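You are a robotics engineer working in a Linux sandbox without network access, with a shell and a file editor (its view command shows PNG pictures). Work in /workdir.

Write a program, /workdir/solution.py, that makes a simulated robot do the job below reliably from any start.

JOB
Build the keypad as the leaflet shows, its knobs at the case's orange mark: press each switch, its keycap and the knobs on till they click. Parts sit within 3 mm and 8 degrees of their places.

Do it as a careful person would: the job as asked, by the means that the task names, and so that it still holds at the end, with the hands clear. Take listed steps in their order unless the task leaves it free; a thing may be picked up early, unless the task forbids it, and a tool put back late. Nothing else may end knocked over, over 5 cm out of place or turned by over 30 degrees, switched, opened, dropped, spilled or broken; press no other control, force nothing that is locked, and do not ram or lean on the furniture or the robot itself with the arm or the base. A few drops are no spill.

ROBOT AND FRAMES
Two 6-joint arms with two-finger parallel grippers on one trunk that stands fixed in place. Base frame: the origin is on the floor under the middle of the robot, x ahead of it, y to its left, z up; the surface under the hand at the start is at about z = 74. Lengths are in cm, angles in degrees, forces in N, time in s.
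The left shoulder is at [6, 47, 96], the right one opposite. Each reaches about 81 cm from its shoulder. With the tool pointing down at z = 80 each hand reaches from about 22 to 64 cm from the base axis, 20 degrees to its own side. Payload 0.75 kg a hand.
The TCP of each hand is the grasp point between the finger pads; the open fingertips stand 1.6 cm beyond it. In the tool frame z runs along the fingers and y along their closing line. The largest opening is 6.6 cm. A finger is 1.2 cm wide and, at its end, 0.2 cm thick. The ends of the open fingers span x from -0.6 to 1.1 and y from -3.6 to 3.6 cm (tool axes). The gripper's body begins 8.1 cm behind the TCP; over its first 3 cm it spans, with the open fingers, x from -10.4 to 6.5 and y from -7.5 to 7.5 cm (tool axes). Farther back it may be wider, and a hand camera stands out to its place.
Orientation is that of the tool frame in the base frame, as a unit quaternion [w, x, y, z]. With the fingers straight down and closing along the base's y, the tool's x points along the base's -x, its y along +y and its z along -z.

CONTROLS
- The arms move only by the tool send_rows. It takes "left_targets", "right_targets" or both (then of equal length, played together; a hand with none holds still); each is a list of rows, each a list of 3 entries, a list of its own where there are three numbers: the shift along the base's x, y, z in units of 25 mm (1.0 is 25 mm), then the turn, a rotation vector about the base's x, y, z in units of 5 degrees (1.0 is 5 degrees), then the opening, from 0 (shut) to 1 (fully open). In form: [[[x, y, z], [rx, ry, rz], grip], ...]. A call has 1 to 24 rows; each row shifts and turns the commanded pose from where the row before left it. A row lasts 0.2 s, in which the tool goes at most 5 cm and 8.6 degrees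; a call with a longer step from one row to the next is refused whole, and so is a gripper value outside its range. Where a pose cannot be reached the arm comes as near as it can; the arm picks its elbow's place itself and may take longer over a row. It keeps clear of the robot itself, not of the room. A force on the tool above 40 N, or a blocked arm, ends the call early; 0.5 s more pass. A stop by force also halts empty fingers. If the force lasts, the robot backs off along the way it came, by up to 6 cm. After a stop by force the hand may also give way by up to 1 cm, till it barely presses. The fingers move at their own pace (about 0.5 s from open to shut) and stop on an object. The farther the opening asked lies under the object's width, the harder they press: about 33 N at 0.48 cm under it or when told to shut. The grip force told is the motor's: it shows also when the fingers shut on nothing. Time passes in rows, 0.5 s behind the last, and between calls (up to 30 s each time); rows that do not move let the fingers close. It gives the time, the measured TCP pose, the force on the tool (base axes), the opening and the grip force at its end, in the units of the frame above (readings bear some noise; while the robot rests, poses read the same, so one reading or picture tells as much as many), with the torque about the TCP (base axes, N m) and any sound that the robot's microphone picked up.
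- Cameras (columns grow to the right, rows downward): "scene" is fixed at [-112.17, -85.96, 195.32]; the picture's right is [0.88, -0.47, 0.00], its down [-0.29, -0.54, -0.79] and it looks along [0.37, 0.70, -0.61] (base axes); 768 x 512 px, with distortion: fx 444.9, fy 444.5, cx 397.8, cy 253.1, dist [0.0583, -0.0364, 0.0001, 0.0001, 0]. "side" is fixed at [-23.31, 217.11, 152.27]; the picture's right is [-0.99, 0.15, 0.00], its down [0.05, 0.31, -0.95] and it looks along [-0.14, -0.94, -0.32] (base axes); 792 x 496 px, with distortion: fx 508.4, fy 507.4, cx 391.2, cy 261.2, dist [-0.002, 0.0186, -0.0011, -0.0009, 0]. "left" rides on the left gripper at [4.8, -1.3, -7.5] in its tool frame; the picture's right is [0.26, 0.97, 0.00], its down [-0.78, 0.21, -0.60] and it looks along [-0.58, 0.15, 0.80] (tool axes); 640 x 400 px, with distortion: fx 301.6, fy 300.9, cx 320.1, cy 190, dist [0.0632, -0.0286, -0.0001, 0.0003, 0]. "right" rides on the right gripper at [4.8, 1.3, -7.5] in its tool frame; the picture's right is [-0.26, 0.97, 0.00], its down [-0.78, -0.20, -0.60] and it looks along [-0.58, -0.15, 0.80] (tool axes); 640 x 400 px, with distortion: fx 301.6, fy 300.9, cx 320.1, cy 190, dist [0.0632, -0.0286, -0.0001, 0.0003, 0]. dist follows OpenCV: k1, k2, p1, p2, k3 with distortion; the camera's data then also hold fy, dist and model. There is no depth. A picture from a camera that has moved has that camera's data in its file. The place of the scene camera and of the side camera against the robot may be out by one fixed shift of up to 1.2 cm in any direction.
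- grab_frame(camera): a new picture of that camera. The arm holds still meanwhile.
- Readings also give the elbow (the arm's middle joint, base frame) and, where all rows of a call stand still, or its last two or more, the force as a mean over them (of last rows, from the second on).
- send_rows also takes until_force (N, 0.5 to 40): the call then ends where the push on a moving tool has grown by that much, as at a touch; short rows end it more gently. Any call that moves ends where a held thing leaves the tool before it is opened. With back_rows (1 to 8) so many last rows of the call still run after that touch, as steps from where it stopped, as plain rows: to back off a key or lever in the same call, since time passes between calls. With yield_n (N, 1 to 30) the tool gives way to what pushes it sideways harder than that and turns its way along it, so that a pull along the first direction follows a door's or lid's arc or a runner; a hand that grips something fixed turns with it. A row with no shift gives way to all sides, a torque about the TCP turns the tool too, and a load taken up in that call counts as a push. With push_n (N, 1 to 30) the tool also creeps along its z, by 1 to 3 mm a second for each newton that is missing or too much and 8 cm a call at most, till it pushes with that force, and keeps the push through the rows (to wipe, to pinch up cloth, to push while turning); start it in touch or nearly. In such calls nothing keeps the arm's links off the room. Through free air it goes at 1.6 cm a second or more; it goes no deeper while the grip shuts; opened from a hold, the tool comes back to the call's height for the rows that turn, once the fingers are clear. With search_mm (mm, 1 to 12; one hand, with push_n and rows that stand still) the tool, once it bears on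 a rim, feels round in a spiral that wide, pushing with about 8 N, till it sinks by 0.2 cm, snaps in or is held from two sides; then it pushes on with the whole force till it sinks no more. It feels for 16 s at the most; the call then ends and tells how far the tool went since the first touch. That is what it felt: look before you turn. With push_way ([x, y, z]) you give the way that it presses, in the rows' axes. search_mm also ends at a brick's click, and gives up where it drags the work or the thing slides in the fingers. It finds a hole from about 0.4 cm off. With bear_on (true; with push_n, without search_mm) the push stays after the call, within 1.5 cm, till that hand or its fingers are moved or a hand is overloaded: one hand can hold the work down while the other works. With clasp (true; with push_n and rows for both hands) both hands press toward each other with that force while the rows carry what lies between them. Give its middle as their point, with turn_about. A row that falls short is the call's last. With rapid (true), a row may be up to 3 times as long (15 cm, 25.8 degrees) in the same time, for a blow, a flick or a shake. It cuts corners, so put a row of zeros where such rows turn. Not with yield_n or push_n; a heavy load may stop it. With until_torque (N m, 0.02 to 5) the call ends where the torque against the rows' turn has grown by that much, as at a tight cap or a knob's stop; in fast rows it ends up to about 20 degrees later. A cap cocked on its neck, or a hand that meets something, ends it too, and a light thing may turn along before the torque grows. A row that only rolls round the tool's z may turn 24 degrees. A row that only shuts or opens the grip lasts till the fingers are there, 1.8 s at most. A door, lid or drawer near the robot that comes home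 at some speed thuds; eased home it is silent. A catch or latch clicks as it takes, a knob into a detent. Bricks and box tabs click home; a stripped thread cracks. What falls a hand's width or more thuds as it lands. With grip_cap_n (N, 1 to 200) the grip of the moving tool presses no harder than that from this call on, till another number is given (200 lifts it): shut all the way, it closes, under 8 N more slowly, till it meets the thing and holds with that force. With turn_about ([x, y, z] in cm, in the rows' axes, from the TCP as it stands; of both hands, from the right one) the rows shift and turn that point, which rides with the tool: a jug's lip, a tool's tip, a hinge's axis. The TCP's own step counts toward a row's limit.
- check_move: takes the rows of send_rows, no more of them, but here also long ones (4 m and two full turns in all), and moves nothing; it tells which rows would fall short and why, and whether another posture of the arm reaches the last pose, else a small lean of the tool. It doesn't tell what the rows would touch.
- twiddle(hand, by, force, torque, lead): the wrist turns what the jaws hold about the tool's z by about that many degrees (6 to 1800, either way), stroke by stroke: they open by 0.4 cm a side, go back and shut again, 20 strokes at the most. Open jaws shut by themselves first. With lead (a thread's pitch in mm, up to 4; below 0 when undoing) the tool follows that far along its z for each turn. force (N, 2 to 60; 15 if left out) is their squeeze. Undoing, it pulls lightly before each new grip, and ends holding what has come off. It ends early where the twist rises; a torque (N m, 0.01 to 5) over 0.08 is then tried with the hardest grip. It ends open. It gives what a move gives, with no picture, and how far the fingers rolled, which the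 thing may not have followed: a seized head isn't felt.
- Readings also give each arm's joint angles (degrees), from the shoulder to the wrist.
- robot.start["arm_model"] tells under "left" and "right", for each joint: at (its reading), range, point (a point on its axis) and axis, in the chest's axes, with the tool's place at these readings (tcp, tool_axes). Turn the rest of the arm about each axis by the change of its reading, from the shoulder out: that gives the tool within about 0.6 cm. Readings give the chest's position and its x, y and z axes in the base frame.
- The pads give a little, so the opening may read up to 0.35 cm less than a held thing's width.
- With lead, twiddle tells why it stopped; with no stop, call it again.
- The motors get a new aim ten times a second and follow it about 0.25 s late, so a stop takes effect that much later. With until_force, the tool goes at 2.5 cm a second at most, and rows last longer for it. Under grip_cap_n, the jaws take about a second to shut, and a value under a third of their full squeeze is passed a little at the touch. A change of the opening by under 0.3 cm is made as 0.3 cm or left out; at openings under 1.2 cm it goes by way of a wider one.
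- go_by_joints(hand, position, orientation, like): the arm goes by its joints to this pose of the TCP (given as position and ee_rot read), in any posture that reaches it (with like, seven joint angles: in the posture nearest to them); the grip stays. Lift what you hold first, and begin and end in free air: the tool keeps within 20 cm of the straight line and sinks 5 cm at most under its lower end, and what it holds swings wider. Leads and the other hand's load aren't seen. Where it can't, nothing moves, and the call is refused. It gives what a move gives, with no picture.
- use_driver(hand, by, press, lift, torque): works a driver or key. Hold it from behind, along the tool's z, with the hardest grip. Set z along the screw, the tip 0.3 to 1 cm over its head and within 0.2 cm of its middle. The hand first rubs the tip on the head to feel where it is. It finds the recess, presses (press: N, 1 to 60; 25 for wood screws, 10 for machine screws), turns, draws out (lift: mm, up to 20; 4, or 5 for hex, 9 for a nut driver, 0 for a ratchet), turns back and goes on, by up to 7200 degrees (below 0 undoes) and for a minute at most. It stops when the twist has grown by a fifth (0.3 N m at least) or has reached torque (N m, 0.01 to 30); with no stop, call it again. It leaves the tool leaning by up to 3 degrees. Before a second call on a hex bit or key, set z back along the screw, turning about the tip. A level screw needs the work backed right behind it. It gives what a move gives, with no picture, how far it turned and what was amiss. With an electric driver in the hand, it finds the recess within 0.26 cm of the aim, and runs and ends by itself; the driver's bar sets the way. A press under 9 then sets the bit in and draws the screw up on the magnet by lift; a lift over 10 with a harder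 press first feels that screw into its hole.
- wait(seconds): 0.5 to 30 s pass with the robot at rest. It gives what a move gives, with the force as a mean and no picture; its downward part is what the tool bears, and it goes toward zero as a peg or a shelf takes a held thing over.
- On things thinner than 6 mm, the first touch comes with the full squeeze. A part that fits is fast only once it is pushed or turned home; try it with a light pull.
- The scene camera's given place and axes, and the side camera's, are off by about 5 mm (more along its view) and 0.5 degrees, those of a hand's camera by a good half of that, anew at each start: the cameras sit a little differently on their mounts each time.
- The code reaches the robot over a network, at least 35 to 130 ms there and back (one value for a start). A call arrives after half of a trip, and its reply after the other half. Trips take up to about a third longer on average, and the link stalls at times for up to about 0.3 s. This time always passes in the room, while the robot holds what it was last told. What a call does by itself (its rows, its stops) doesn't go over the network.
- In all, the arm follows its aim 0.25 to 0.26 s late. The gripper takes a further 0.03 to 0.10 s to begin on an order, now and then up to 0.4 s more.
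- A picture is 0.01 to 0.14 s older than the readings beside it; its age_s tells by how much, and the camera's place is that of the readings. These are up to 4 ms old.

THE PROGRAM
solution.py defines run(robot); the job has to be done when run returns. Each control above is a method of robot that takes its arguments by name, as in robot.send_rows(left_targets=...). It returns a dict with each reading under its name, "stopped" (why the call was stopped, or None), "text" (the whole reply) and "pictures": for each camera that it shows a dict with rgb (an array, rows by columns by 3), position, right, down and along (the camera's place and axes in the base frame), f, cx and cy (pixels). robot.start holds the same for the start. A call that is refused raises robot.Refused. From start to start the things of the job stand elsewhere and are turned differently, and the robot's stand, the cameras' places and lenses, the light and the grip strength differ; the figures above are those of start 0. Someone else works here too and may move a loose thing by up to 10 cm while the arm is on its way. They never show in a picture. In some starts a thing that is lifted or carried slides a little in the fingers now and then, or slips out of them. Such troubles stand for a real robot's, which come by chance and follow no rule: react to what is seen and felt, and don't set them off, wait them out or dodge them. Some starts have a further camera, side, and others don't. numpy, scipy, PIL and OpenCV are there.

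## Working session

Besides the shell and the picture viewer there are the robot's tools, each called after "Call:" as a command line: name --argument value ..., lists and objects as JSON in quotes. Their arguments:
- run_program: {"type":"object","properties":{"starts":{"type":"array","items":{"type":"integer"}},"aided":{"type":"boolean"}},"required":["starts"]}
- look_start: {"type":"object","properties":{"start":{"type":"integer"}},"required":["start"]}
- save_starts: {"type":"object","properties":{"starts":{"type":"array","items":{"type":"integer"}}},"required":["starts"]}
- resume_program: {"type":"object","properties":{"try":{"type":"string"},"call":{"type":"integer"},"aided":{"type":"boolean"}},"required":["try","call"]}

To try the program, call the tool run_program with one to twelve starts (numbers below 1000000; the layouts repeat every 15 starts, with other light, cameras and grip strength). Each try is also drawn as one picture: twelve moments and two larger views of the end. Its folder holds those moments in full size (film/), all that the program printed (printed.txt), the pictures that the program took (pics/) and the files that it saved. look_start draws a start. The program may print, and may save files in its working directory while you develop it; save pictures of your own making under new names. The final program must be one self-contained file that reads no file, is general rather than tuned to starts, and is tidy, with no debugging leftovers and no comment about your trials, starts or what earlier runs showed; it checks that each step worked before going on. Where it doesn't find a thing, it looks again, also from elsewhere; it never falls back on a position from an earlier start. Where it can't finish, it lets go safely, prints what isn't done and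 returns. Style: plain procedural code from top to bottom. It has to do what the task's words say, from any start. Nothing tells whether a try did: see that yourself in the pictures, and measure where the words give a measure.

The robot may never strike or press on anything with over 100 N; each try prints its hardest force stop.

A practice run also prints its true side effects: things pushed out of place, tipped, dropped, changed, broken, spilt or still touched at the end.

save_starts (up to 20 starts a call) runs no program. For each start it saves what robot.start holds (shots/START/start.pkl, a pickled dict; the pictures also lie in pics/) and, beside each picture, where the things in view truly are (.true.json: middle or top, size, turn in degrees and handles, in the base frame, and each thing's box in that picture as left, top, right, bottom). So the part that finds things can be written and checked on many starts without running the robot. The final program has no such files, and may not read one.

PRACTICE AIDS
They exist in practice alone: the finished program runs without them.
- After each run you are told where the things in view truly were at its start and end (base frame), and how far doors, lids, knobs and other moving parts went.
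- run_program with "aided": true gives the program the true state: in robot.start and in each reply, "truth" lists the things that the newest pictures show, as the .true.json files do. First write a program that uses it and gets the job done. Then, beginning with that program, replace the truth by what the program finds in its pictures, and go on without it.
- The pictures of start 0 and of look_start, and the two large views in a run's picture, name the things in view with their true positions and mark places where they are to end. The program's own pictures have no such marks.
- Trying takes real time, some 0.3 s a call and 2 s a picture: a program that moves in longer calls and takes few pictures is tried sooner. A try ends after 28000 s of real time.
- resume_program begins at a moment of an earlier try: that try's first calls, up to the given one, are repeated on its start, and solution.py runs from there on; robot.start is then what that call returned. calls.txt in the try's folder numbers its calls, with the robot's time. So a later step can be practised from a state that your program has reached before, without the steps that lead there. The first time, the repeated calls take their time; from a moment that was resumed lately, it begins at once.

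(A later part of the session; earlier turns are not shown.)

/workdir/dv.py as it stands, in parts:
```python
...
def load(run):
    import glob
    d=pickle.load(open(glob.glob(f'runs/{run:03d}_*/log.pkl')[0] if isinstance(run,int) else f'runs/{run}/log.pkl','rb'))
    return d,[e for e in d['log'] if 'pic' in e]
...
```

View /workdir/v/a.png

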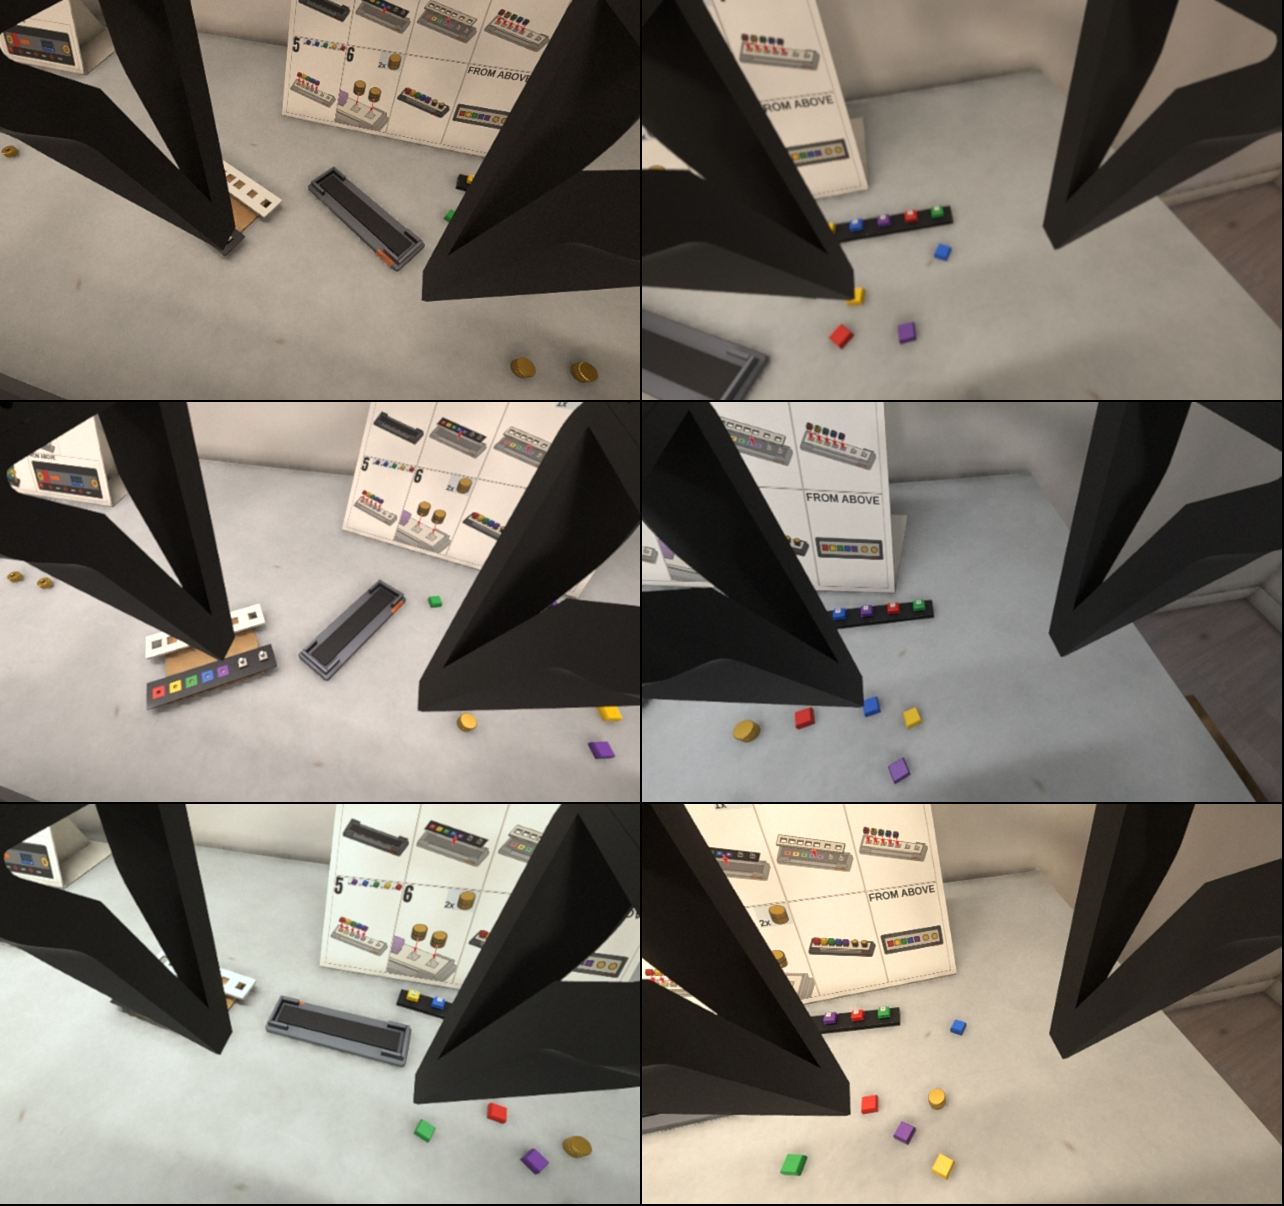

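```bash
cd /workdir; cat cal2.py; python -c "
import pickle
s=pickle.load(open('shots/0/start.pkl','rb'))
for h in('left','right'):
  for k,v in s['arm_model'][h].items(): print(h,k,v)
print(s.keys()); print({k:v for k,v in s['pictures']['left'].items() if k!='rgb'})
"; cat cal1.py; ls runs/008_start22
```

```text
from ef import *
from kin import *
def T_of(p,R): T=np.eye(4); T[:3,:3]=R; T[:3,3]=p; return T
d,P=load(8); h='right'; a=arm(d['start']['arm_model'][h]); ids=[i for i,e in enumerate(P) if e['h']==h and e['tag']=='pic']
M=np.mean([inv(T_of(P[i]['r'][h+'_position'],R_of(P[i]['r'][h+'_ee_rot'])))@campose(P[i]['pic']) for i in ids],0)
Q={}
for i in ids:
    T=campose(P[i]['pic'])@inv(M); Q[i]=ik(a,T[:3,3],T[:3,:3],np.radians(P[i]['r'][h+'_joint angles'])[IDX])
TR={}
for e in P: TR.update(tr(e))
def cam(z,i): return T_of(*fk(a,Q[i]+z[:6])[:2])@se3(z[6:12])@M
B={i:blobs(P[i]['pic']['rgb'],150) for i in ids}; z=np.zeros(12)
for g in(45,20,8):
    obs=[]
    for i in ids:
        for c in HUE:
            X=np.array(TR[c+' keycap']['centre']); Xc=ap(inv(cam(z,i)),X); u=proj(P[i]['pic'],Xc)
            if B[i][c] and Xc[2]>3:
                v=min(B[i][c],key=lambda v:np.linalg.norm(v-u))
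                if np.linalg.norm(v-u)<g: obs.append((i,X,v))
    def f(z):
        C={i:inv(cam(z,i)) for i in ids}
        return np.concatenate([proj(P[i]['pic'],ap(C[i],X))-v for i,X,v in obs]+[z*np.r_[[3]*6,[.5]*3,[30]*3]]*10)
    s=gn(f,z,g/4); z=s.x; print(len(obs),np.median(np.abs(s.fun)),np.degrees(z[:6]),vec(se3(z[6:])))
C={i:cam(z,i) for i in ids}; pickle.dump(C,open('cams8.pkl','wb'))
ims=[]
for i,n in((30,'green key switch'),(31,'red key switch'),(35,'green key switch'),(28,'green key switch'),(28,'purple key switch'),(15,'yellow keycap'),(43,'yellow keycap'),(39,'purple keycap'),(16,'brass knob2'),(42,'brass knob2')):
    t=TR[n] if 'knob' not in n else dict(centre=[43.6,-10.5,74.8],yaw=0,size=[2,2,1.6]); T=inv(C[i])@pose(*t['centre'],t['yaw']); hx,hy,hz=np.array(t['size'])/2
    ims.append(overlay(P[i]['pic'],T,np.concatenate([outline(sq(hx,-hz)),outline(sq(hx,hz))]),[],[0,0,0],1.6,310,.6,.2))
tile(ims,5)
left at [61.24, 22.98, 0.0, 56.26, 0.0, 101.52, 61.14]
left range [[-175.0, 175.0], [-104.0, 70.0], [0.0, 0.0], [2.0, 178.0], [-175.0, 175.0], [-105.0, 126.0], [-175.0, 175.0]]
left point [[6.0, 47.0, -4.81], [6.0, 47.0, 0.0], [6.0, 47.0, 0.0], [14.27, 31.93, 25.3], [23.73, 14.7, 29.03], [28.45, 6.09, 30.9], [28.39, 6.21, 20.42]]
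left axis [[0.0, 0.0, -1.0], [0.8767, 0.4811, 0.0], [0.0, 0.0, 0.0], [0.8767, 0.4811, 0.0], [-0.4727, 0.8612, -0.1868], [0.8767, 0.4811, 0.0], [0.0064, -0.0115, 0.9999]]
left slides [False, False, False, False, False, False, False]
left tcp [28.33, 6.32, 10.93]
left tool_axes [[-1.0, 0.0009, 0.0056], [0.0009, 0.9999, 0.0115], [-0.0056, 0.0115, -0.9999]]
right at [36.16, 12.25, 0.0, 84.03, 0.0, 84.46, 36.06]
right range [[-175.0, 175.0], [-104.0, 70.0], [0.0, 0.0], [2.0, 178.0], [-175.0, 175.0], [-105.0, 126.0], [-175.0, 175.0]]
right point [[6.0, -47.0, -4.8], [6.0, -47.0, 0.0], [6.0, -47.0, 0.0], [15.84, -39.81, 28.05], [31.89, -28.08, 25.86], [39.92, -22.22, 24.77], [39.81, -22.3, 14.3]]
right axis [[0.0, 0.0, 1.0], [-0.59, 0.8074, 0.0], [0.0, 0.0, 0.0], [-0.59, 0.8074, 0.0], [0.8026, 0.5864, -0.1094], [-0.59, 0.8074, 0.0001], [-0.0105, -0.0076, -0.9999]]
right slides [False, False, False, False, False, False, False]
right tcp [39.71, -22.37, 4.8]
right tool_axes [[-1.0, -0.0007, 0.0097], [-0.0008, 1.0, -0.0076], [-0.0097, -0.0076, -0.9999]]
dict_keys(['stopped', 'text', 'time_s', 'left_position', 'left_ee_rot', 'left_ft_force', 'left_torque', 'left_gripper_width', 'left_gripper_force', 'left_joint angles', 'left_elbow', 'right_position', 'right_ee_rot', 'right_ft_force', 'right_torque', 'right_gripper_width', 'right_gripper_force', 'right_joint angles', 'right_elbow', 'chest position', 'chest axes', 'pictures', 'arm_model'])
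{'position': array([ 23.54,   5.07, 114.39]), 'right': array([-0.2562,  0.9665,  0.0133]), 'down': array([0.7788, 0.1982, 0.5951]), 'along': array([ 0.5726,  0.1628, -0.8036]), 'f': 301.6, 'cx': 320.1, 'cy': 190.0, 'fy': 300.9, 'dist': array([ 0.0632, -0.0286, -0.0001,  0.0003,  0.    ]), 'model': 'radial', 'age_s': 0.123}
from ef import *
from kin import *
d,P=load(5); res=pickle.load(open('ba1.pkl','rb')); a=arm(d['start']['arm_model']['left']); Tb=pose(42.5,31.4,75.96,-112)
def T_of(p,R): T=np.eye(4); T[:3,:3]=R; T[:3,3]=p; return T
Ms=[inv(T_of(P[i]['r']['left_position'],R_of(P[i]['r']['left_ee_rot'])))@campose(P[i]['pic']) for i in res]; M=np.mean(Ms,0); print(M, np.std(Ms,0).max())
Q=[];C=[]
for i in res:
    T=campose(P[i]['pic'])@inv(M); Q.append(ik(a,T[:3,3],T[:3,:3],np.radians(P[i]['r']['left_joint angles'])[IDX])); C.append(Tb@inv(res[i]))
def pred(z,q,use):
    z=z*use
    p,R,J=fk(a,q); g=-J[2]/50
    p,R,J=fk(a,q+z[:6]+z[18:24]*g+z[27:33]*(q-np.mean(Q,0)))
    w=np.cross(R[:,2],[0,0,-1])
    return se3(np.r_[42,31,76,0,0,0])@se3(z[12:18])@se3(np.r_[-42,-31,-76,0,0,0])@T_of(p,R)@se3(z[6:12])@se3(np.r_[R.T@[0,0,-1]*z[25]*[1,1,0],R.T@w*z[24]])@M
for name,idx in(('joints',range(6)),('j+mount',range(12)),('j+m+world',[*range(15),17]),('+sag',[*range(15),17,19,20,21,22]),('+bend',[*range(15),17,19,20,21,22,24,25]),('+scale',[*range(15),17,19,20,21,22,*range(27,33)])):
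    use=np.zeros(33); use[list(idx)]=1
    f=lambda z:np.concatenate([vec(inv(pred(z,q,use))@c)*[1,1,1,.25,.25,.25] for q,c in zip(Q,C)]+[z[12:18]*[.3,.3,.3,3,3,3],z*0.01])
    s=gn(f,np.zeros(33),n=3); r=s.fun[:6*len(Q)].reshape(-1,6)*[1,1,1,4,4,4]; z=s.x
    print(name,'rms',r.std(0),'\n   dq',np.degrees(z[:6]),'mount',z[6:9],np.degrees(z[9:12]),'world',z[12:15],np.degrees(z[17]).round(2),'\n   sag',np.degrees(z[18:25]),z[25].round(2),z[27:])
print(r.round(2))
use=np.zeros(33); use[[*range(12),19,20,21,22]]=1
s=gn(f,np.zeros(33),n=3); z=s.x; out={}
for i,e in enumerate(P):
    if e['h']=='left':
        T=campose(e['pic'])@inv(M); out[i]=pred(z,ik(a,T[:3,3],T[:3,:3],np.radians(e['r']['left_joint angles'])[IDX]),use)
pickle.dump(out,open('cams5.pkl','wb'))
calls.txt
film
film.png
log.pkl
pics
printed.txt
solution.py
```

```bash
cd /workdir; mkdir -p old; cp kin.py common.py exp.py old/; cat > b0.py <<'E'
import numpy as np, cv2, pickle, time
from scipy.spatial.transform import Rotation
inv=np.linalg.inv; norm=np.linalg.norm; rad=np.radians; deg=np.degrees
np.set_printoptions(precision=2,suppress=True,linewidth=200)
SIDE={'left':-1,'right':1}
UPPER,FORE,HAND=30.59,30.0,19.97
def turn(v): return cv2.Rodrigues(np.array(v,float))[0]
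def turn_vector(R): return Rotation.from_matrix(R[:3,:3]).as_rotvec()
def frame(p=(0,0,0),v=(0,0,0)):
    T=np.eye(4); T[:3,:3]=turn(v); T[:3,3]=p; return T
def shoulder(h): return np.array([6.,-47*SIDE[h],96])
def fk(h,q,jac=False):
    R=np.eye(3); p=shoulder(h); P=[];A=[]
    for a,ax,l in zip(q,(2,1,1,2,1,2),(0,UPPER,FORE,0,0,HAND)):
        P.append(p); A.append(R[:,ax]); R=R@turn(np.eye(3)[ax]*a); p=p+R[:,2]*l
    T=np.eye(4); T[:3,:3]=R; T[:3,3]=p
    if jac: return T,np.vstack([np.cross(A,p-np.array(P)).T,np.array(A).T])
    return T
def ik(h,T):
    w=T[:3,3]-HAND*T[:3,2]-shoulder(h); d=norm(w)
    bend=np.arccos(np.clip((d*d-UPPER**2-FORE**2)/(2*UPPER*FORE),-1,1))
    q=[np.arctan2(w[1],w[0]),np.arccos(w[2]/d)-np.arctan2(FORE*np.sin(bend),UPPER+FORE*np.cos(bend)),bend]
    W=(turn([0,0,q[0]])@turn([0,q[1]+q[2],0])).T@T[:3,:3]
    return np.array(q+[np.arctan2(W[1,2],W[0,2]),np.arccos(np.clip(W[2,2],-1,1)),np.arctan2(W[2,1],-W[2,0])])
def tool(p,yaw,lean=0,side=0,tip=(0.5,0,1.58)):
    return frame(p,[0,0,rad(yaw)])@frame(v=[rad(side),0,0])@frame(v=[0,np.pi-rad(lean),0])@frame(-np.array(tip))
G={}; LOG=[]
def call(name,tag='',**kw):
    r=getattr(G['robot'],name)(**kw)
    LOG.append(dict(name=name,tag=tag,kw=kw,r=r,cmd={h:G['cmd'][h].copy() for h in SIDE}))
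    if 'left_position' in r: G['last']=r
    return r
def read(h,r=None):
    r=r or G['last']; w,x,y,z=r[h+'_ee_rot']
    return frame(r[h+'_position'],Rotation.from_quat([x,y,z,w]).as_rotvec())
def true(h): return fk(h,ik(h,read(h))+G['dq'][h])
def toread(h,T): return fk(h,ik(h,T)-G['dq'][h])
def init(robot):
    G.update(robot=robot,last=robot.start,grip={h:1. for h in SIDE},dq={h:np.zeros(6) for h in SIDE}); G['cmd']={h:read(h) for h in SIDE}
def rows(h,poses):
    out=[]; C=G['cmd'][h]
    for T in poses:
        out.append([list((T[:3,3]-C[:3,3])/2.5),list(deg(turn_vector(T@inv(C)))/5),G['grip'][h]]); C=T
    G['cmd'][h]=C; return out
def play(h,poses,tag='',**kw):
    for i in range(0,len(poses),24):
        r=call('send_rows',tag,**{h+'_targets':rows(h,poses[i:i+24])},**kw)
        if r['stopped']: break
    return r
def line(A,B,step):
    d=B[:3,3]-A[:3,3]; v=turn_vector(B@inv(A)); n=int(max(1,np.ceil(norm(d)/step),np.ceil(deg(norm(v))/6))); out=[]
    for t in np.arange(1,n+1)/n:
        T=frame(v=v*t)@A; T[:3,3]=A[:3,3]+d*t; out.append(T)
    return out
def go(h,T,step=1.,still=0,tag='',**kw):
    B=toread(h,T); r=play(h,line(G['cmd'][h],B,step)+[B]*still,tag,**kw); show(h,tag); return r
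def jump(h,T,tag='jump'):
    B=toread(h,T); q=deg(ik(h,B)); s=SIDE[h]; x,y,z,w=Rotation.from_matrix(B[:3,:3]).as_quat(); G['cmd'][h]=B
    r=call('go_by_joints',tag,hand=h,position=list(B[:3,3]),orientation=[w,x,y,z],like=[s*q[0],q[1]-11.22,0,q[2]+11.22,s*q[3],q[4],s*q[5]]); show(h,tag); return r
def grip(h,w,tag='grip',**kw):
    G['grip'][h]=w/6.6; r=play(h,[G['cmd'][h]]*2,tag,**kw); show(h,tag); return r
def show(h,tag):
    r=G['last']
    print('%-8s t%.1f'%(tag,r['time_s']),'tip',(true(h)@[.5,0,1.58,1])[:3],'cmd-read q',deg(ik(h,G['cmd'][h])-ik(h,read(h))),'F',r[h+'_ft_force'],'w',r[h+'_gripper_width'],r[h+'_gripper_force'],r['stopped'] or '',{k:v for k,v in r.items() if k not in G['robot'].start and 'mean' not in k} or '')
def snap(h,tag='pic'): return call('grab_frame',tag,camera=h)
def truth(r):
    out={}
    for t in r['truth']: n=t['name']; out[n+'2' if n in out else n]=t
    return out
def done(): pickle.dump(dict(log=LOG,start=G['robot'].start),open('log.pkl','wb'))
def servo(h,T,n=4,tag='servo'):
    B=toread(h,T)
    for i in range(n):
        e=B[:3,3]-read(h)[:3,3]
        if norm(e)<0.1: break
        C=frame(e)@G['cmd'][h]; play(h,line(G['cmd'][h],C,.3),tag); show(h,tag)
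E
cat > exp.py <<'E'
def run(robot):
    init(robot)
    try: main(robot)
    finally: done()
def main(robot):
    T=truth(robot.start)
    for h in SIDE: print(deg(ik(h,read(h))),robot.start[h+'_joint angles'])
    if abs(T['keypad case']['yaw']+123)<1:
        h='left'; G['dq'][h]=rad([-1.2,0.3,-0.5,3.1,1.0,0.7])
        jump('right',tool([35,-40,90],0))
        b=lambda z:tool([42.5,31.4,z],-112)
        jump(h,b(84)); print(G['last']['text']); grip(h,5); snap(h); call('wait',seconds=.5); snap(h); call('wait',seconds=.5)
        go(h,b(77.5),.5,tag='down'); servo(h,b(77.5)); snap(h); call('wait',seconds=.5)
        servo(h,b(76.4)); snap(h)
        for i in range(8):
            play(h,[frame([0,0,-.15])@G['cmd'][h]],'step'); show(h,'step')
        snap(h); grip(h,3.0); snap(h)
        go(h,b(81),.5,tag='up'); print(truth(snap(h)).get('keypad board'))
        go(h,b(74),.3,tag='until',until_force=6); print(G['last']['text'])
        G['cmd'][h]=read(h); call('wait',seconds=2); show(h,'wait')
        grip(h,5); go(h,b(81),.5,tag='up'); go(h,b(79),.5,tag='down'); go(h,b(85),.5,tag='up')
        # press on the table
        t=lambda z:tool([40,10,z],-45); grip(h,0); jump(h,t(84)); go(h,t(75),.5,tag='down'); servo(h,t(74.4))
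        for f in(5,15,25):
            play(h,[G['cmd'][h]]*15,'push',push_n=f); show(h,'push%d'%f); print(G['last']['text'][:400]); G['cmd'][h]=read(h); call('wait',seconds=1); show(h,'wait')
        go(h,t(80),.5,tag='up'); go(h,t(78),.5,tag='down'); go(h,t(85),.5,tag='up')
        # case
        c=lambda z:tool([50.3+.54,6.7+.84,z],-123,6); grip(h,6.6); jump(h,c(80)); go(h,c(77.5),.5); servo(h,c(76.5)); snap(h); servo(h,c(75.6)); snap(h); servo(h,c(74.6)); snap(h); grip(h,5); snap(h)
        go(h,c(80),.5,tag='up'); print(truth(snap(h)).get('keypad case'))
        c=lambda z:tool([32,6,z],-130,6); go(h,c(80),1); snap(h); go(h,c(75.5),.5); servo(h,c(74.5)); grip(h,6.6); go(h,c(85),.5); snap(h)
    else:
        h='right'; G['dq'][h]=rad([1.5,0,0.3,-2.4,-1.8,0.4])
        jump('left',tool([35,40,90],0))
        s=lambda z,d=0:tool([57.75-d*.8,-5.76-d*.6,z],19,33); print(deg(ik(h,s(75.8))))
        grip(h,3); jump(h,s(84,3)); go(h,s(78),.5); servo(h,s(77.5)); snap(h); servo(h,s(76.6)); snap(h); servo(h,s(75.75)); print(truth(snap(h)).get('green key switch')); grip(h,.6); print(truth(snap(h)).get('green key switch'))
        go(h,s(80),.5,tag='up'); print(truth(snap(h)).get('green key switch'))
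        s=lambda z:tool([50,-7,z],19,33); go(h,s(80)); go(h,s(76),.5); servo(h,s(75.1)); snap(h); grip(h,3); go(h,s(80),.5); print(truth(snap(h)).get('green key switch'))
        grip(h,0); s=lambda z,y=-9.5:tool([57.4,y,z],40,30); go(h,s(80)); go(h,s(75.5),.5); servo(h,s(74.6)); snap(h)
        for i in range(7):
            play(h,[frame([0,.5,0])@G['cmd'][h]],'step'); show(h,'step')
        print(truth(snap(h)).get('switch holder'))
        go(h,s(75),.5); go(h,s(82),.5)
E
cat b0.py exp.py > solution.py
```

```text
(no output)
```

Call:
run_program --starts '[0,22]' --aided true

```text
start 0: the program ran to its end; ended at 116 s after 85 calls; force stops 1, the hardest at 40 N; side effects: none; picture: runs/009_start0/film.png
truly, at the start (base frame, cm): keypad case middle [50.3, 6.7, 75.1], turned -123.0 degrees; keypad board middle [42.5, 31.4, 76.7], turned -112.0 degrees; switch plate middle [50.0, 28.4, 76.0], turned -112.0 degrees; red key switch middle [60.4, -20.0, 75.6], turned -95.0 degrees; yellow key switch middle [61.3, -9.3, 75.6], turned -95.0 degrees; green key switch middle [60.1, -23.6, 75.6], turned -95.0 degrees; blue key switch middle [61.0, -12.8, 75.6], turned -95.0 degrees; purple key switch middle [60.7, -16.4, 75.6], turned -95.0 degrees; red keycap middle [47.4, -10.3, 74.5], turned 129.0 degrees; yellow keycap middle [51.5, -11.9, 74.5], turned 167.0 degrees; green keycap middle [53.9, -6.8, 74.5], turned -24.0 degrees; blue keycap middle [54.4, -22.9, 74.5], turned 54.0 degrees; purple keycap middle [45.8, -17.0, 74.5], turned -3.0 degrees; brass knob middle [34.7, -15.3, 74.8], turned -86.0 degrees; brass knob middle [36.2, -21.8, 74.8], turned -85.0 degrees; switch holder middle [60.7, -16.4, 74.4], turned -95.0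 degrees
truly, at the end (base frame, cm): keypad case middle [50.3, 6.7, 75.1], turned -123.0 degrees; keypad board middle [42.1, 31.6, 76.7], turned -107.0 degrees; switch plate middle [49.7, 28.5, 76.0], turned -112.0 degrees; green key switch middle [60.1, -23.6, 75.6], turned -95.0 degrees; blue key switch middle [61.0, -12.8, 75.6], turned -95.0 degrees; purple key switch middle [60.7, -16.4, 75.6], turned -95.0 degrees; red keycap middle [47.4, -10.3, 74.5], turned 129.0 degrees; yellow keycap middle [51.5, -11.9, 74.5], turned 167.0 degrees; green keycap middle [53.9, -6.8, 74.5], turned -24.0 degrees; blue keycap middle [54.4, -22.9, 74.5], turned 54.0 degrees; purple keycap middle [45.8, -17.0, 74.5], turned -3.0 degrees; brass knob middle [34.7, -15.3, 74.8], turned -86.0 degrees; brass knob middle [36.2, -21.8, 74.8], turned -85.0 degrees; plate rest middle [46.0, 30.0, 74.9], turned -112.0 degrees; switch holder middle [60.7, -16.4, 74.4], turned -95.0 degrees
ut the tool's z of": [90.0, -250.0], 'stops so far': '1, the hardest at 40 N'}
grip     t96.3 tip [50.91  7.44 75.1 ] cmd-read q [ 0.14 -0.96 -0.22 -0.12 -0.09 -0.06] F [5.4, -5.4, 2.3] w 5.0 0.1  {"left joints allow a turn about the tool's z of": [90.0, -250.0], 'stops so far': '1, the hardest at 40 N'}
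up       t98.7 tip [50.12  8.05 76.65] cmd-read q [ 0.05 -3.33  0.19  0.04  0.18 -0.06] F [12.6, -9.7, -5.3] w 5.0 0.1  {"left joints allow a turn about the tool's z of": [90.0, -250.0], 'stops so far': '1, the hardest at 40 N'}
{'name': 'keypad case', 'centre': [50.3, 6.7, 75.1], 'size': [20.0, 6.2, 2.2], 'yaw': -123.0, 'tilt': 0, 'foot_top_z': [74.0, 76.2]}
         t103.4 tip [31.54  6.89 77.7 ] cmd-read q [-0.06 -2.5  -0.46 -0.22  0.14  0.12] F [9.6, -13.9, -5.3] w 5.0 0.1  {"left joints allow a turn about the tool's z of": [90.0, -250.0], 'stops so far': '1, the hardest at 40 N'}
         t106.0 tip [31.94  6.13 75.37] cmd-read q [ 0.01 -0.14 -0.02 -0.15 -0.18  0.39] F [1.7, -0.9, 4.8] w 5.0 0.1  {"left joints allow a turn about the tool's z of": [90.0, -250.0], 'stops so far': '1, the hardest at 40 N'}
servo    t107.2 tip [31.88  6.21 74.31] cmd-read q [ 0.01 -0.1  -0.58 -0.12  0.2   0.14] F [-1.8, 0.2, 4.5] w 5.0 0.0  {"left joints allow a turn about the tool's z of": [90.0, -250.0], 'stops so far': '1, the hardest at 40 N'}
servo    t108.2 tip [31.92  6.13 74.21] cmd-read q [-0.04 -0.32 -0.85  0.07  0.53 -0.19] F [-7.7, 11.5, 3.1] w 5.0 0.1  {"left joints allow a turn about the tool's z of": [90.0, -250.0], 'stops so far': '1, the hardest at 40 N'}
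servo    t109.2 tip [31.91  6.08 74.36] cmd-read q [-0.03 -0.48 -0.87  0.16  0.46 -0.24] F [-7.7, 10.2, 1.6] w 5.0 0.0  {"left joints allow a turn about the tool's z of": [90.0, -250.0], 'stops so far': '1, the hardest at 40 N'}
servo    t110.0 tip [31.94  6.04 74.45] cmd-read q [ 0.03 -0.54 -0.88  0.13  0.43 -0.16] F [-7.7, 10.5, 1.7] w 5.0 0.1  {"left joints allow a turn about the tool's z of": [90.0, -250.0], 'stops so far': '1, the hardest at 40 N'}
grip     t111.2 tip [31.98  5.97 74.51] cmd-read q [ 0.02 -0.45 -0.9   0.19  0.58 -0.22] F [-4.2, 5.6, 1.1] w 6.59 0.0  {"left joints allow a turn about the tool's z of": [90.0, -250.0], 'stops so far': '1, the hardest at 40 N'}
         t115.9 tip [31.44  6.76 82.43] cmd-read q [ 0.08 -2.55 -0.91 -0.09  0.41  0.55] F [1.1, 0.5, -7.3] w 6.59 0.1  {"left joints allow a turn about the tool's z of": [100.0, -250.0], 'stops so far': '1, the hardest at 40 N'}

start 22: the program ran to its end; ended at 57 s after 48 calls; force stops 0; side effects: none; picture: runs/009_start22/film.png
truly, at the start (base frame, cm): keypad case middle [51.0, 18.0, 75.1], turned 89.0 degrees; keypad board middle [46.5, 42.3, 76.7], turned -97.0 degrees; switch plate middle [54.4, 41.4, 76.0], turned -97.0 degrees; red key switch middle [58.1, -2.1, 75.6], turned -96.0 degrees; yellow key switch middle [59.2, 8.6, 75.6], turned -96.0 degrees; green key switch middle [57.7, -5.7, 75.6], turned -96.0 degrees; blue key switch middle [58.8, 5.0, 75.6], turned -96.0 degrees; purple key switch middle [58.5, 1.4, 75.6], turned -96.0 degrees; red keycap middle [45.1, -2.9, 74.5], turned -95.0 degrees; yellow keycap middle [36.6, -9.8, 74.5], turned -40.0 degrees; green keycap middle [40.6, 4.8, 74.5], turned 72.0 degrees; blue keycap middle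 [53.4, -15.4, 74.5], turned 144.0 degrees; purple keycap middle [40.9, -6.4, 74.5], turned -128.0 degrees; brass knob middle [31.3, -3.7, 74.8], turned -163.0 degrees; brass knob middle [43.6, -10.5, 74.8], turned 12.0 degrees; switch holder middle [58.5, 1.4, 74.4], turned -96.0 degrees
truly, at the end (base frame, cm): keypad case middle [51.0, 18.0, 75.1], turned 89.0 degrees; keypad board middle [46.5, 42.3, 76.7], turned -97.0 degrees; switch plate middle [54.4, 41.4, 76.0], turned -97.0 degrees; red key switch middle [58.3, -1.3, 75.6], turned -94.0 degrees; yellow key switch middle [59.1, 9.4, 75.6], turned -94.0 degrees; green key switch middle [49.7, -6.7, 74.9], turned -66.0 degrees; blue key switch middle [58.8, 5.8, 75.6], turned -94.0 degrees; purple key switch middle [58.6, 2.3, 75.6], turned -94.0 degrees; red keycap middle [45.1, -2.9, 74.5], turned -95.0 degrees; yellow keycap middle [36.6, -9.8, 74.5], turned -40.0 degrees; green keycap middle [40.6, 4.8, 74.5], turned 72.0 degrees; blue keycap middle [53.4, -15.4, 74.5], turned 144.0 degrees; purple keycap middle [40.9, -6.4, 74.5], turned -128.0 degrees; brass knob middle [31.3, -3.7, 74.8], turned -163.0 degrees; brass knob middle [43.6, -10.5, 74.8], turned 12.0 degrees; switch holder middle [58.6, 2.3, 74.4], turned -94.0 degrees
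.0 21.7  {"right joints allow a turn about the tool's z of": [120.0, -220.0]}
         t40.9 tip [56.96 -9.88 79.13] cmd-read q [ 0.1  -0.13 -1.26 -0.34  0.51  0.25] F [-16.3, -9.7, 2.5] w 0.0 21.9  {"right joints allow a turn about the tool's z of": [180.0, -160.0]}
         t43.6 tip [56.94 -9.98 74.66] cmd-read q [ 0.2  -0.37 -0.53 -0.39 -0.63  0.43] F [-7.4, -4.3, 4.7] w 0.0 22.1  {"right joints allow a turn about the tool's z of": [180.0, -160.0]}
servo    t44.9 tip [57.42 -9.6  74.55] cmd-read q [ 0.29 -0.21 -1.04 -0.69  0.07  0.93] F [-15.5, -11.0, 4.0] w 0.0 21.8  {"right joints allow a turn about the tool's z of": [180.0, -160.0]}
step     t45.9 tip [57.47 -9.13 74.51] cmd-read q [ 0.34 -0.27 -1.   -0.7   0.1   0.87] F [-15.9, -11.0, 3.9] w 0.0 22.0  {"right joints allow a turn about the tool's z of": [180.0, -160.0]}
step     t46.7 tip [57.46 -8.59 74.48] cmd-read q [ 0.27 -0.39 -0.76 -0.47 -0.14  0.63] F [-15.8, -11.1, 3.9] w 0.0 21.7  {"right joints allow a turn about the tool's z of": [180.0, -170.0]}
step     t47.6 tip [57.46 -8.17 74.49] cmd-read q [ 0.35 -0.29 -0.95 -0.55 -0.05  0.75] F [-15.3, -11.4, 3.8] w 0.0 21.7  {"right joints allow a turn about the tool's z of": [180.0, -170.0]}
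step     t48.5 tip [57.6  -7.72 74.58] cmd-read q [ 0.41 -0.3  -0.73 -0.29 -0.18  0.48] F [-17.7, -14.1, 5.6] w 0.0 21.4  {"right joints allow a turn about the tool's z of": [180.0, -170.0]}
step     t49.3 tip [57.74 -7.37 74.72] cmd-read q [ 0.61 -0.12 -0.85 -0.43 -0.13  0.8 ] F [-17.6, -13.8, 5.9] w 0.0 21.5  {"right joints allow a turn about the tool's z of": [180.0, -170.0]}
step     t50.2 tip [57.81 -6.99 74.83] cmd-read q [ 0.73  0.11 -1.14 -0.42  0.02  0.77] F [-17.8, -15.4, 6.2] w 0.0 21.9  {"right joints allow a turn about the tool's z of": [180.0, -170.0]}
step     t51.1 tip [57.91 -6.52 74.94] cmd-read q [ 0.81  0.2  -1.13 -0.45  0.05  0.9 ] F [-17.9, -16.6, 7.2] w 0.0 21.9  {"right joints allow a turn about the tool's z of": [170.0, -170.0]}
{'name': 'switch holder', 'centre': [58.6, 2.3, 74.5], 'size': [18.4, 2.8, 0.9], 'yaw': -94.0, 'tilt': 0, 'foot_top_z': [74.0, 74.9]}
         t53.5 tip [56.69 -8.72 74.13] cmd-read q [-0.81 -1.07  0.5  -0.82 -0.03  0.38] F [15.7, 15.3, 2.3] w 0.0 22.4  {"right joints allow a turn about the tool's z of": [180.0, -160.0]}
         t57.2 tip [ 56.39 -10.26  78.32] cmd-read q [ 0.08 -2.82 -0.91 -0.2   0.06  0.15] F [-1.3, 0.6, -6.5] w 0.0 22.0  {"right joints allow a turn about the tool's z of": [180.0, -160.0]}
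```

```bash
cd /workdir; for s in 0 22; do sed -e 's/{"[a-z]* joints allow[^}]*}//' -e 's/cmd-read q//' runs/009_start$s/printed.txt | grep -v -e '^right_' -e '^left_' -e '^chest' | cut -c1-230 | head -n $((s==0?100:32)); done
```

```text
[-61.29  34.21  45.02   0.13 101.49 -61.15] [61.2, 23.0, 0.0, 56.3, 0.0, 101.5, 61.1]
[36.13 23.41 72.89  0.06 84.36 36.13] [36.2, 12.3, 0.0, 84.0, 0.0, 84.5, 36.1]
jump     t1.6 tip [ 34.88 -39.89  89.27]  [-0.24 -1.6   0.23 -0.02 -0.16 -0.35] F [12.2, 4.3, 0.3] w 6.59 0.0  
jump     t4.3 tip [42.02 31.58 82.53]  [ 0.21 -2.27  0.21 -0.37 -0.4   0.21] F [12.8, -6.3, -3.4] w 6.59 0.0  
time_s: 4.3
grip     t5.5 tip [42.01 31.58 82.52]  [ 0.14 -2.16  0.01 -0.21 -0.11  0.04] F [12.6, -5.9, -4.1] w 5.0 0.1  
down     t11.2 tip [42.31 31.43 77.5 ]  [ 0.01  0.15 -0.27  0.17 -0.09 -0.3 ] F [2.5, -1.7, 5.1] w 5.0 0.1  
servo    t12.0 tip [42.27 31.47 77.33]  [ 0.06  0.1  -0.65  0.14  0.08 -0.16] F [-2.6, 0.4, 4.4] w 5.0 0.1  
servo    t12.9 tip [42.39 31.51 77.35]  [-0.08  0.05 -0.95  0.3   0.37 -0.42] F [-10.2, 3.6, 1.9] w 5.0 0.0  
servo    t13.7 tip [42.45 31.48 77.39]  [-0.11 -0.06 -1.04  0.22  0.47 -0.4 ] F [-10.1, 4.8, 1.6] w 5.0 0.2  
servo    t14.5 tip [42.55 31.44 77.53]  [-0.24 -0.12 -0.84  0.34  0.26 -0.6 ] F [-10.4, 5.3, 2.2] w 5.0 0.0  
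servo    t17.1 tip [42.74 31.33 76.72]  [-0.17  0.01 -0.21  0.13 -0.27 -0.35] F [-0.4, 0.2, 5.6] w 5.0 0.0  
servo    t18.2 tip [42.68 31.29 76.42]  [-0.18 -0.16  0.18  0.3  -0.3  -0.43] F [2.7, -1.2, 5.0] w 5.0 0.0  
servo    t19.0 tip [42.43 31.43 76.23]  [-0.12 -0.39  0.18  0.13 -0.25 -0.25] F [3.6, -1.9, 4.1] w 5.0 0.0  
servo    t19.8 tip [42.41 31.44 76.21]  [-0.12 -0.54 -0.06  0.15  0.12 -0.28] F [0.1, -0.1, 1.6] w 5.0 0.0  
step     t20.8 tip [42.41 31.45 76.2 ]  [-0.14 -0.34 -0.05  0.14 -0.08 -0.28] F [0.7, 0.3, 4.4] w 5.0 0.0  
step     t21.6 tip [42.46 31.43 76.18]  [-0.17 -0.19  0.02  0.22 -0.21 -0.36] F [0.0, -0.2, 4.2] w 5.0 0.0  
step     t22.4 tip [42.48 31.38 76.09]  [-0.16 -0.11  0.02  0.31 -0.2  -0.42] F [2.0, 0.8, 4.8] w 5.0 0.0  
step     t23.2 tip [42.43 31.4  75.98]  [-0.12 -0.02 -0.02  0.21 -0.33 -0.22] F [0.2, 0.1, 5.0] w 5.0 0.1  
step     t24.1 tip [42.45 31.39 75.86]  [-0.17  0.03 -0.03  0.31 -0.27 -0.43] F [0.9, -1.5, 4.8] w 5.0 0.1  
step     t24.9 tip [42.42 31.42 75.66]  [-0.16 -0.04 -0.05  0.22 -0.29 -0.42] F [1.4, -1.2, 4.7] w 5.0 0.2  
step     t25.7 tip [42.44 31.4  75.43]  [-0.18 -0.14 -0.07  0.33 -0.07 -0.53] F [1.6, -1.9, 4.0] w 5.0 0.0  
step     t26.5 tip [42.43 31.42 75.23]  [-0.21 -0.19 -0.13  0.33  0.03 -0.57] F [2.4, -1.1, 4.6] w 5.0 0.1  
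grip     t27.9 tip [42.44 31.42 75.19]  [-0.2  -0.17 -0.24  0.3   0.29 -0.54] F [3.3, -1.3, 6.7] w 4.0 32.5  
up       t31.0 tip [41.51 31.92 79.03]  [-0.01 -2.41 -0.84 -0.25  0.43  0.11] F [-0.4, 0.9, -9.4] w 3.92 31.4  
{'name': 'keypad board', 'centre': [41.6, 31.8, 80.5], 'size': [18.0, 4.0, 1.8], 'yaw': -107.0, 'tilt': 4, 'foot_top_z': [79.5, 81.6]}
until    t33.2 tip [42.1  31.66 78.98]  [ 0.05  6.92  0.48 -0.39 -8.5   0.23] F [-2.3, 0.6, -1.5] w 3.92 31.4 stopped in row 7 (left hand): the force on the tool changed by as much as was asked; the commanded pose now lies on the 
time_s: 33.2
left joints allow a turn about the tool's z of: [80.0, -260.0]
stopped in row 7 (left hand): the force on the tool changed by as much as was asked; the commanded pose now lies on the row's line, as far along as the tool got
wait     t35.8 tip [42.12 31.63 78.99]  [ 0.03 -0.03  0.08 -0.   -0.05  0.03] F [-3.3, 3.3, -1.2] w 3.92 31.1  
grip     t37.0 tip [42.12 31.62 79.  ]  [ 0.04 -0.02  0.09 -0.   -0.07  0.05] F [-1.1, 0.3, -0.1] w 5.03 0.1  
up       t38.6 tip [42.01 31.62 80.08]  [ 0.05 -1.19 -0.25 -0.13 -0.1   0.13] F [-0.4, 0.0, -8.9] w 5.03 0.1  
down     t40.1 tip [42.75 31.21 79.71]  [ 0.08  0.84  0.31  0.05 -0.44 -0.19] F [0.8, -0.6, 5.0] w 5.03 0.1  
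up       t43.3 tip [42.16 31.5  84.  ]  [-0.02 -1.34 -0.17  0.2   0.08  0.14] F [0.7, -0.7, -8.7] w 5.03 0.3  
grip     t44.7 tip [42.21 31.39 84.22]  [ 0.04 -1.3   0.26  0.29 -0.46  0.18] F [-0.5, -0.3, -7.4] w 0.0 26.0  
jump     t46.7 tip [39.79 10.38 83.42]  [-0.1  -0.11 -1.   -0.04  0.47 -0.37] F [-11.2, 12.5, 0.6] w 0.0 25.9  
down     t50.9 tip [39.76 10.16 74.57]  [ 0.01 -0.46 -0.08  0.17 -0.15 -0.07] F [-3.8, 3.3, 3.5] w 0.0 25.6  
servo    t51.9 tip [39.7  10.25 74.31]  [ 0.12 -0.14 -0.94  0.05  0.09  0.09] F [-8.4, 9.6, 4.6] w 0.0 26.3  
servo    t53.0 tip [39.99  9.94 74.35]  [ 0.14 -0.12 -1.12  0.19  0.55 -0.09] F [-11.5, 10.9, 3.8] w 0.0 25.6  
servo    t53.8 tip [40.    9.99 74.36]  [ 0.18 -0.33 -0.8   0.12  0.29  0.  ] F [-10.1, 9.4, 1.5] w 0.0 25.9  
push5    t57.4 tip [40.05 10.   73.77]  [ 0.09 -1.19 -0.41  0.24  0.54 -0.18] F [-8.7, 9.2, 11.5] w 0.0 25.6  
time_s: 57.4
wait     t59.0 tip [40.05 10.   73.76]  [ 0.   -0.01  0.    0.    0.01 -0.  ] F [-8.7, 9.9, 12.0] w 0.0 25.9  
push15   t62.6 tip [40.06 10.   73.75]  [-0.01 -0.03  0.03  0.    0.01 -0.01] F [-10.9, 13.4, 18.5] w 0.0 25.7  
time_s: 62.6
wait     t64.2 tip [40.06 10.   73.75]  [0. 0. 0. 0. 0. 0.] F [-12.1, 12.9, 18.7] w 0.0 25.8  
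push25   t66.1 tip [40.01  9.84 73.81]  [0.14 0.03 0.07 0.07 0.06 0.1 ] F [1.9, -3.2, 0.8] w 0.0 0.1 stopped in row 6 (left hand): the force on the tool passed its limit at 40 N (the readings are from after the stop); the commande
time_s: 66.1
wait     t67.7 tip [40.01  9.87 73.8 ]  [-0.02  0.03 -0.08  0.    0.05 -0.03] F [1.9, -2.8, -0.4] w 0.0 0.1  {'stops so far': '1, the hardest at 40 N'}
up       t70.9 tip [39.63 10.32 78.58]  [ 0.06 -1.55 -0.14  0.01  0.13  0.11] F [8.5, -10.0, -4.6] w 0.0 0.1  
down     t72.3 tip [40.14  9.85 78.43]  [-0.01  0.37  0.24  0.01 -0.16  0.09] F [4.2, -5.9, 1.3] w 0.0 0.0  
up       t75.8 tip [39.87 10.29 83.29]  [-0.04 -2.25  0.53 -0.18 -0.36  0.02] F [0.4, -0.5, -7.9] w 0.0 0.1  
grip     t77.2 tip [39.96 10.18 83.5 ]  [-0.04 -2.18  0.83 -0.17 -0.47  0.03] F [2.9, -3.7, -5.7] w 6.59 0.0  
jump     t79.1 tip [50.52  7.78 79.19]  [ 0.2   0.01 -1.54 -0.49  0.69  0.33] F [-21.4, 16.4, 0.2] w 6.59 0.1  {'stops so far': '1, the hardest at 40 N'}
         t80.7 tip [50.59  7.65 77.1 ]  [ 0.15 -0.13 -0.5  -0.23  0.03  0.21] F [3.4, -2.1, 3.9] w 6.59 0.1  
servo    t81.9 tip [50.64  7.62 76.14]  [ 0.19 -0.25 -0.98 -0.13  0.21 -0.02] F [-22.0, 17.6, 3.7] w 6.59 0.1  
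servo    t83.0 tip [50.83  7.48 76.4 ]  [ 0.26 -0.63 -0.42 -0.14  0.03 -0.09] F [-20.7, 16.3, 1.8] w 6.59 0.2  
servo    t83.8 tip [50.94  7.61 76.37]  [ 0.17 -1.12  0.29 -0.15 -0.19 -0.05] F [-0.4, -1.5, 2.3] w 6.59 0.0  
servo    t84.6 tip [50.67  7.83 75.84]  [ 0.1  -1.75  0.27 -0.24 -0.37  0.02] F [12.5, -10.5, -0.1] w 6.59 0.0  
servo    t85.8 tip [51.    7.54 76.38]  [ 0.02  0.04 -1.85 -0.19  0.9  -0.36] F [-20.4, 16.5, 2.8] w 6.59 0.1  
servo    t87.0 tip [50.95  7.62 75.7 ]  [-0.1  -1.06  0.53 -0.2  -0.62 -0.09] F [6.2, -4.9, 2.0] w 6.59 0.1  
servo    t87.8 tip [50.63  7.87 74.77]  [-0.2  -1.17 -0.86 -0.17  0.26 -0.12] F [14.2, -10.7, -0.2] w 6.59 0.0  
servo    t89.2 tip [51.04  7.38 76.54]  [-0.2  -0.17 -1.09 -0.09  0.29 -0.34] F [-20.4, 16.9, 2.8] w 6.59 0.1  
servo    t91.5 tip [50.57  7.65 73.97]  [-0.07 -0.83 -0.99 -0.19  0.32  0.02] F [2.2, -1.9, 1.4] w 6.59 0.0  
servo    t92.8 tip [50.93  7.37 74.98]  [ 0.03 -0.25 -1.45 -0.19  0.8  -0.17] F [-21.7, 17.2, 3.4] w 6.59 0.0  
servo    t93.8 tip [50.6   7.65 74.01]  [ 0.11 -1.54 -0.   -0.19 -0.19  0.1 ] F [11.0, -10.0, 0.2] w 6.59 0.0  
servo    t95.0 tip [50.89  7.44 75.12]  [ 0.18 -0.49 -1.14 -0.18  0.49 -0.15] F [-20.3, 14.8, 2.3] w 6.59 0.0  
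grip     t96.3 tip [50.91  7.44 75.1 ]  [ 0.14 -0.96 -0.22 -0.12 -0.09 -0.06] F [5.4, -5.4, 2.3] w 5.0 0.1  
up       t98.7 tip [50.12  8.05 76.65]  [ 0.05 -3.33  0.19  0.04  0.18 -0.06] F [12.6, -9.7, -5.3] w 5.0 0.1  
{'name': 'keypad case', 'centre': [50.3, 6.7, 75.1], 'size': [20.0, 6.2, 2.2], 'yaw': -123.0, 'tilt': 0, 'foot_top_z': [74.0, 76.2]}
         t103.4 tip [31.54  6.89 77.7 ]  [-0.06 -2.5  -0.46 -0.22  0.14  0.12] F [9.6, -13.9, -5.3] w 5.0 0.1  
         t106.0 tip [31.94  6.13 75.37]  [ 0.01 -0.14 -0.02 -0.15 -0.18  0.39] F [1.7, -0.9, 4.8] w 5.0 0.1  
servo    t107.2 tip [31.88  6.21 74.31]  [ 0.01 -0.1  -0.58 -0.12  0.2   0.14] F [-1.8, 0.2, 4.5] w 5.0 0.0  
servo    t108.2 tip [31.92  6.13 74.21]  [-0.04 -0.32 -0.85  0.07  0.53 -0.19] F [-7.7, 11.5, 3.1] w 5.0 0.1  
servo    t109.2 tip [31.91  6.08 74.36]  [-0.03 -0.48 -0.87  0.16  0.46 -0.24] F [-7.7, 10.2, 1.6] w 5.0 0.0  
servo    t110.0 tip [31.94  6.04 74.45]  [ 0.03 -0.54 -0.88  0.13  0.43 -0.16] F [-7.7, 10.5, 1.7] w 5.0 0.1  
grip     t111.2 tip [31.98  5.97 74.51]  [ 0.02 -0.45 -0.9   0.19  0.58 -0.22] F [-4.2, 5.6, 1.1] w 6.59 0.0  
         t115.9 tip [31.44  6.76 82.43]  [ 0.08 -2.55 -0.91 -0.09  0.41  0.55] F [1.1, 0.5, -7.3] w 6.59 0.1  
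[-43.05  28.74  69.42   0.02  82.5  -42.94] [43.1, 17.6, 0.0, 80.6, 0.0, 82.6, 42.9]
[60.52 28.92 53.96  0.12 97.85 60.53] [60.6, 17.6, 0.0, 65.3, 0.1, 97.8, 60.5]
jump     t1.7 tip [34.9  39.91 89.14]  [ 0.2  -2.07  0.48  0.01 -0.41  0.3 ] F [13.3, -3.6, -0.8] w 6.59 0.1  
[ 42.46  68.89  46.51 -21.76  35.79  37.93]
grip     t2.9 tip [ 27.29  -7.8  104.71]  [-0.02  0.07 -0.25 -0.    0.19 -0.02] F [2.0, 5.7, 3.1] w 3.01 0.0  
jump     t4.9 tip [55.1  -7.69 83.42]  [-0.05 -0.35 -0.22 -0.23 -0.23 -0.05] F [-0.6, -0.3, 4.7] w 3.01 0.1  
         t8.3 tip [57.32 -6.16 76.94]  [ 0.01 -0.41 -0.92  0.04  0.11 -0.16] F [-14.3, -12.6, 4.2] w 3.01 0.1  
servo    t9.6 tip [57.88 -5.7  77.43]  [ 0.02 -0.65 -0.65  0.1   0.35 -0.09] F [-16.7, -14.2, 3.3] w 3.01 0.0  
servo    t10.4 tip [57.9  -5.73 77.42]  [ 0.07 -1.17  0.29 -0.15 -0.13  0.12] F [-2.7, -1.3, 2.7] w 3.01 0.1  
servo    t11.3 tip [57.67 -5.95 76.99]  [ 0.1  -1.6   0.3  -0.08 -0.23  0.16] F [8.0, 6.9, 0.7] w 3.01 0.1  
servo    t12.4 tip [57.63 -6.06 76.91]  [ 0.17 -1.8  -0.34  0.09  0.18 -0.14] F [-1.8, -2.7, -1.5] w 3.01 0.1  
servo    t13.6 tip [57.78 -5.88 77.25]  [ 0.23 -0.81 -1.08  0.1   0.38 -0.08] F [-13.2, -13.0, 1.3] w 3.01 0.1  
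servo    t14.9 tip [57.84 -5.81 77.17]  [ 0.28 -0.31 -0.93 -0.17 -0.06  0.27] F [-14.0, -12.2, 5.5] w 3.01 0.0  
servo    t16.0 tip [57.93 -5.63 77.02]  [ 0.24 -0.19 -0.49 -0.06 -0.12  0.13] F [0.8, 0.5, 5.0] w 3.01 0.1  
servo    t17.0 tip [57.82 -5.68 76.59]  [ 0.2  -0.35 -0.26  0.06  0.03  0.  ] F [3.8, 2.3, 5.0] w 3.01 0.2  
servo    t18.5 tip [57.69 -5.75 75.84]  [ 0.14 -0.27 -0.2  -0.09 -0.2   0.09] F [4.5, 3.2, 4.7] w 3.01 0.1  
servo    t19.3 tip [57.61 -5.8  75.5 ]  [ 0.06 -0.39 -0.35 -0.04 -0.2  -0.05] F [-2.6, -3.2, 3.9] w 3.01 0.0  
servo    t20.1 tip [57.6  -5.8  75.48]  [-0.03 -0.39 -0.88  0.23  0.28 -0.45] F [-6.3, -5.5, 3.1] w 3.01 0.1  
servo    t21.1 tip [57.62 -5.79 75.54]  [-0.13 -0.44 -1.14  0.33  0.42 -0.42] F [-16.3, -13.7, 4.2] w 3.01 0.0  
{'name': 'green key switch', 'centre': [57.7, -5.7, 75.6], 'size': [1.6, 1.6, 1.8], 'yaw': -96.0, 'tilt': 0, 'foot_top_z': [74.7, 76.5]}
grip     t22.6 tip [57.66 -5.8  75.61]  [-0.1  -0.45 -0.97  0.27  0.23 -0.44] F [-15.0, -13.4, 2.9] w 1.6 27.7  
{'name': 'green key switch', 'centre': [58.0, -5.9, 76.0], 'size': [1.6, 1.6, 1.8], 'yaw': -76.0, 'tilt': 33, 'foot_top_z': [74.6, 77.3]}
up       t24.9 tip [57.   -6.36 76.41]  [-0.02 -3.13 -0.03 -0.1   0.11 -0.08] F [14.0, 13.8, -8.3] w 1.6 27.8  
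{'name': 'green key switch', 'centre': [57.3, -6.5, 76.8], 'size': [1.6, 1.6, 1.8], 'yaw': -74.0, 'tilt': 29, 'foot_top_z': [75.5, 78.1]}
         t27.3 tip [49.53 -7.85 77.09]  [ 0.3  -2.74 -0.13 -0.39  0.04  0.21] F [12.2, 12.0, -6.8] w 1.6 28.7  
         t29.6 tip [49.8  -7.45 75.46]  [ 0.16 -0.26 -0.34 -0.51 -0.34  0.45] F [-3.3, -2.7, 4.8] w 1.6 27.5  
servo    t30.7 tip [49.93 -7.22 74.83]  [ 0.25 -0.27 -0.94 -0.01  0.23  0.04] F [-9.3, -10.9, 4.7] w 1.6 28.2  
servo    t31.7 tip [50.09 -6.99 75.01]  [ 0.32 -0.45 -0.79 -0.16  0.43 -0.05] F [-10.3, -11.8, 4.1] w 1.6 27.8  
servo    t32.6 tip [50.08 -6.98 75.  ]  [ 0.33 -0.71 -0.49 -0.21  0.4   0.01] F [-0.8, -0.9, 1.2] w 1.6 28.1  
servo    t33.5 tip [50.07 -6.98 74.99]  [ 0.31 -1.   -0.15 -0.19  0.27  0.13] F [0.0, -1.3, 0.7] w 1.6 27.6  
grip     t34.9 tip [50.03 -7.02 74.92]  [ 0.32 -0.99 -0.34 -0.06  0.45  0.09] F [4.7, 3.9, 1.2] w 3.01 0.1  
         t37.2 tip [49.51 -7.58 77.16]  [ 0.1  -2.79 -0.02 -0.08  0.37  0.09] F [10.5, 11.5, -8.3] w 3.01 0.2  
```

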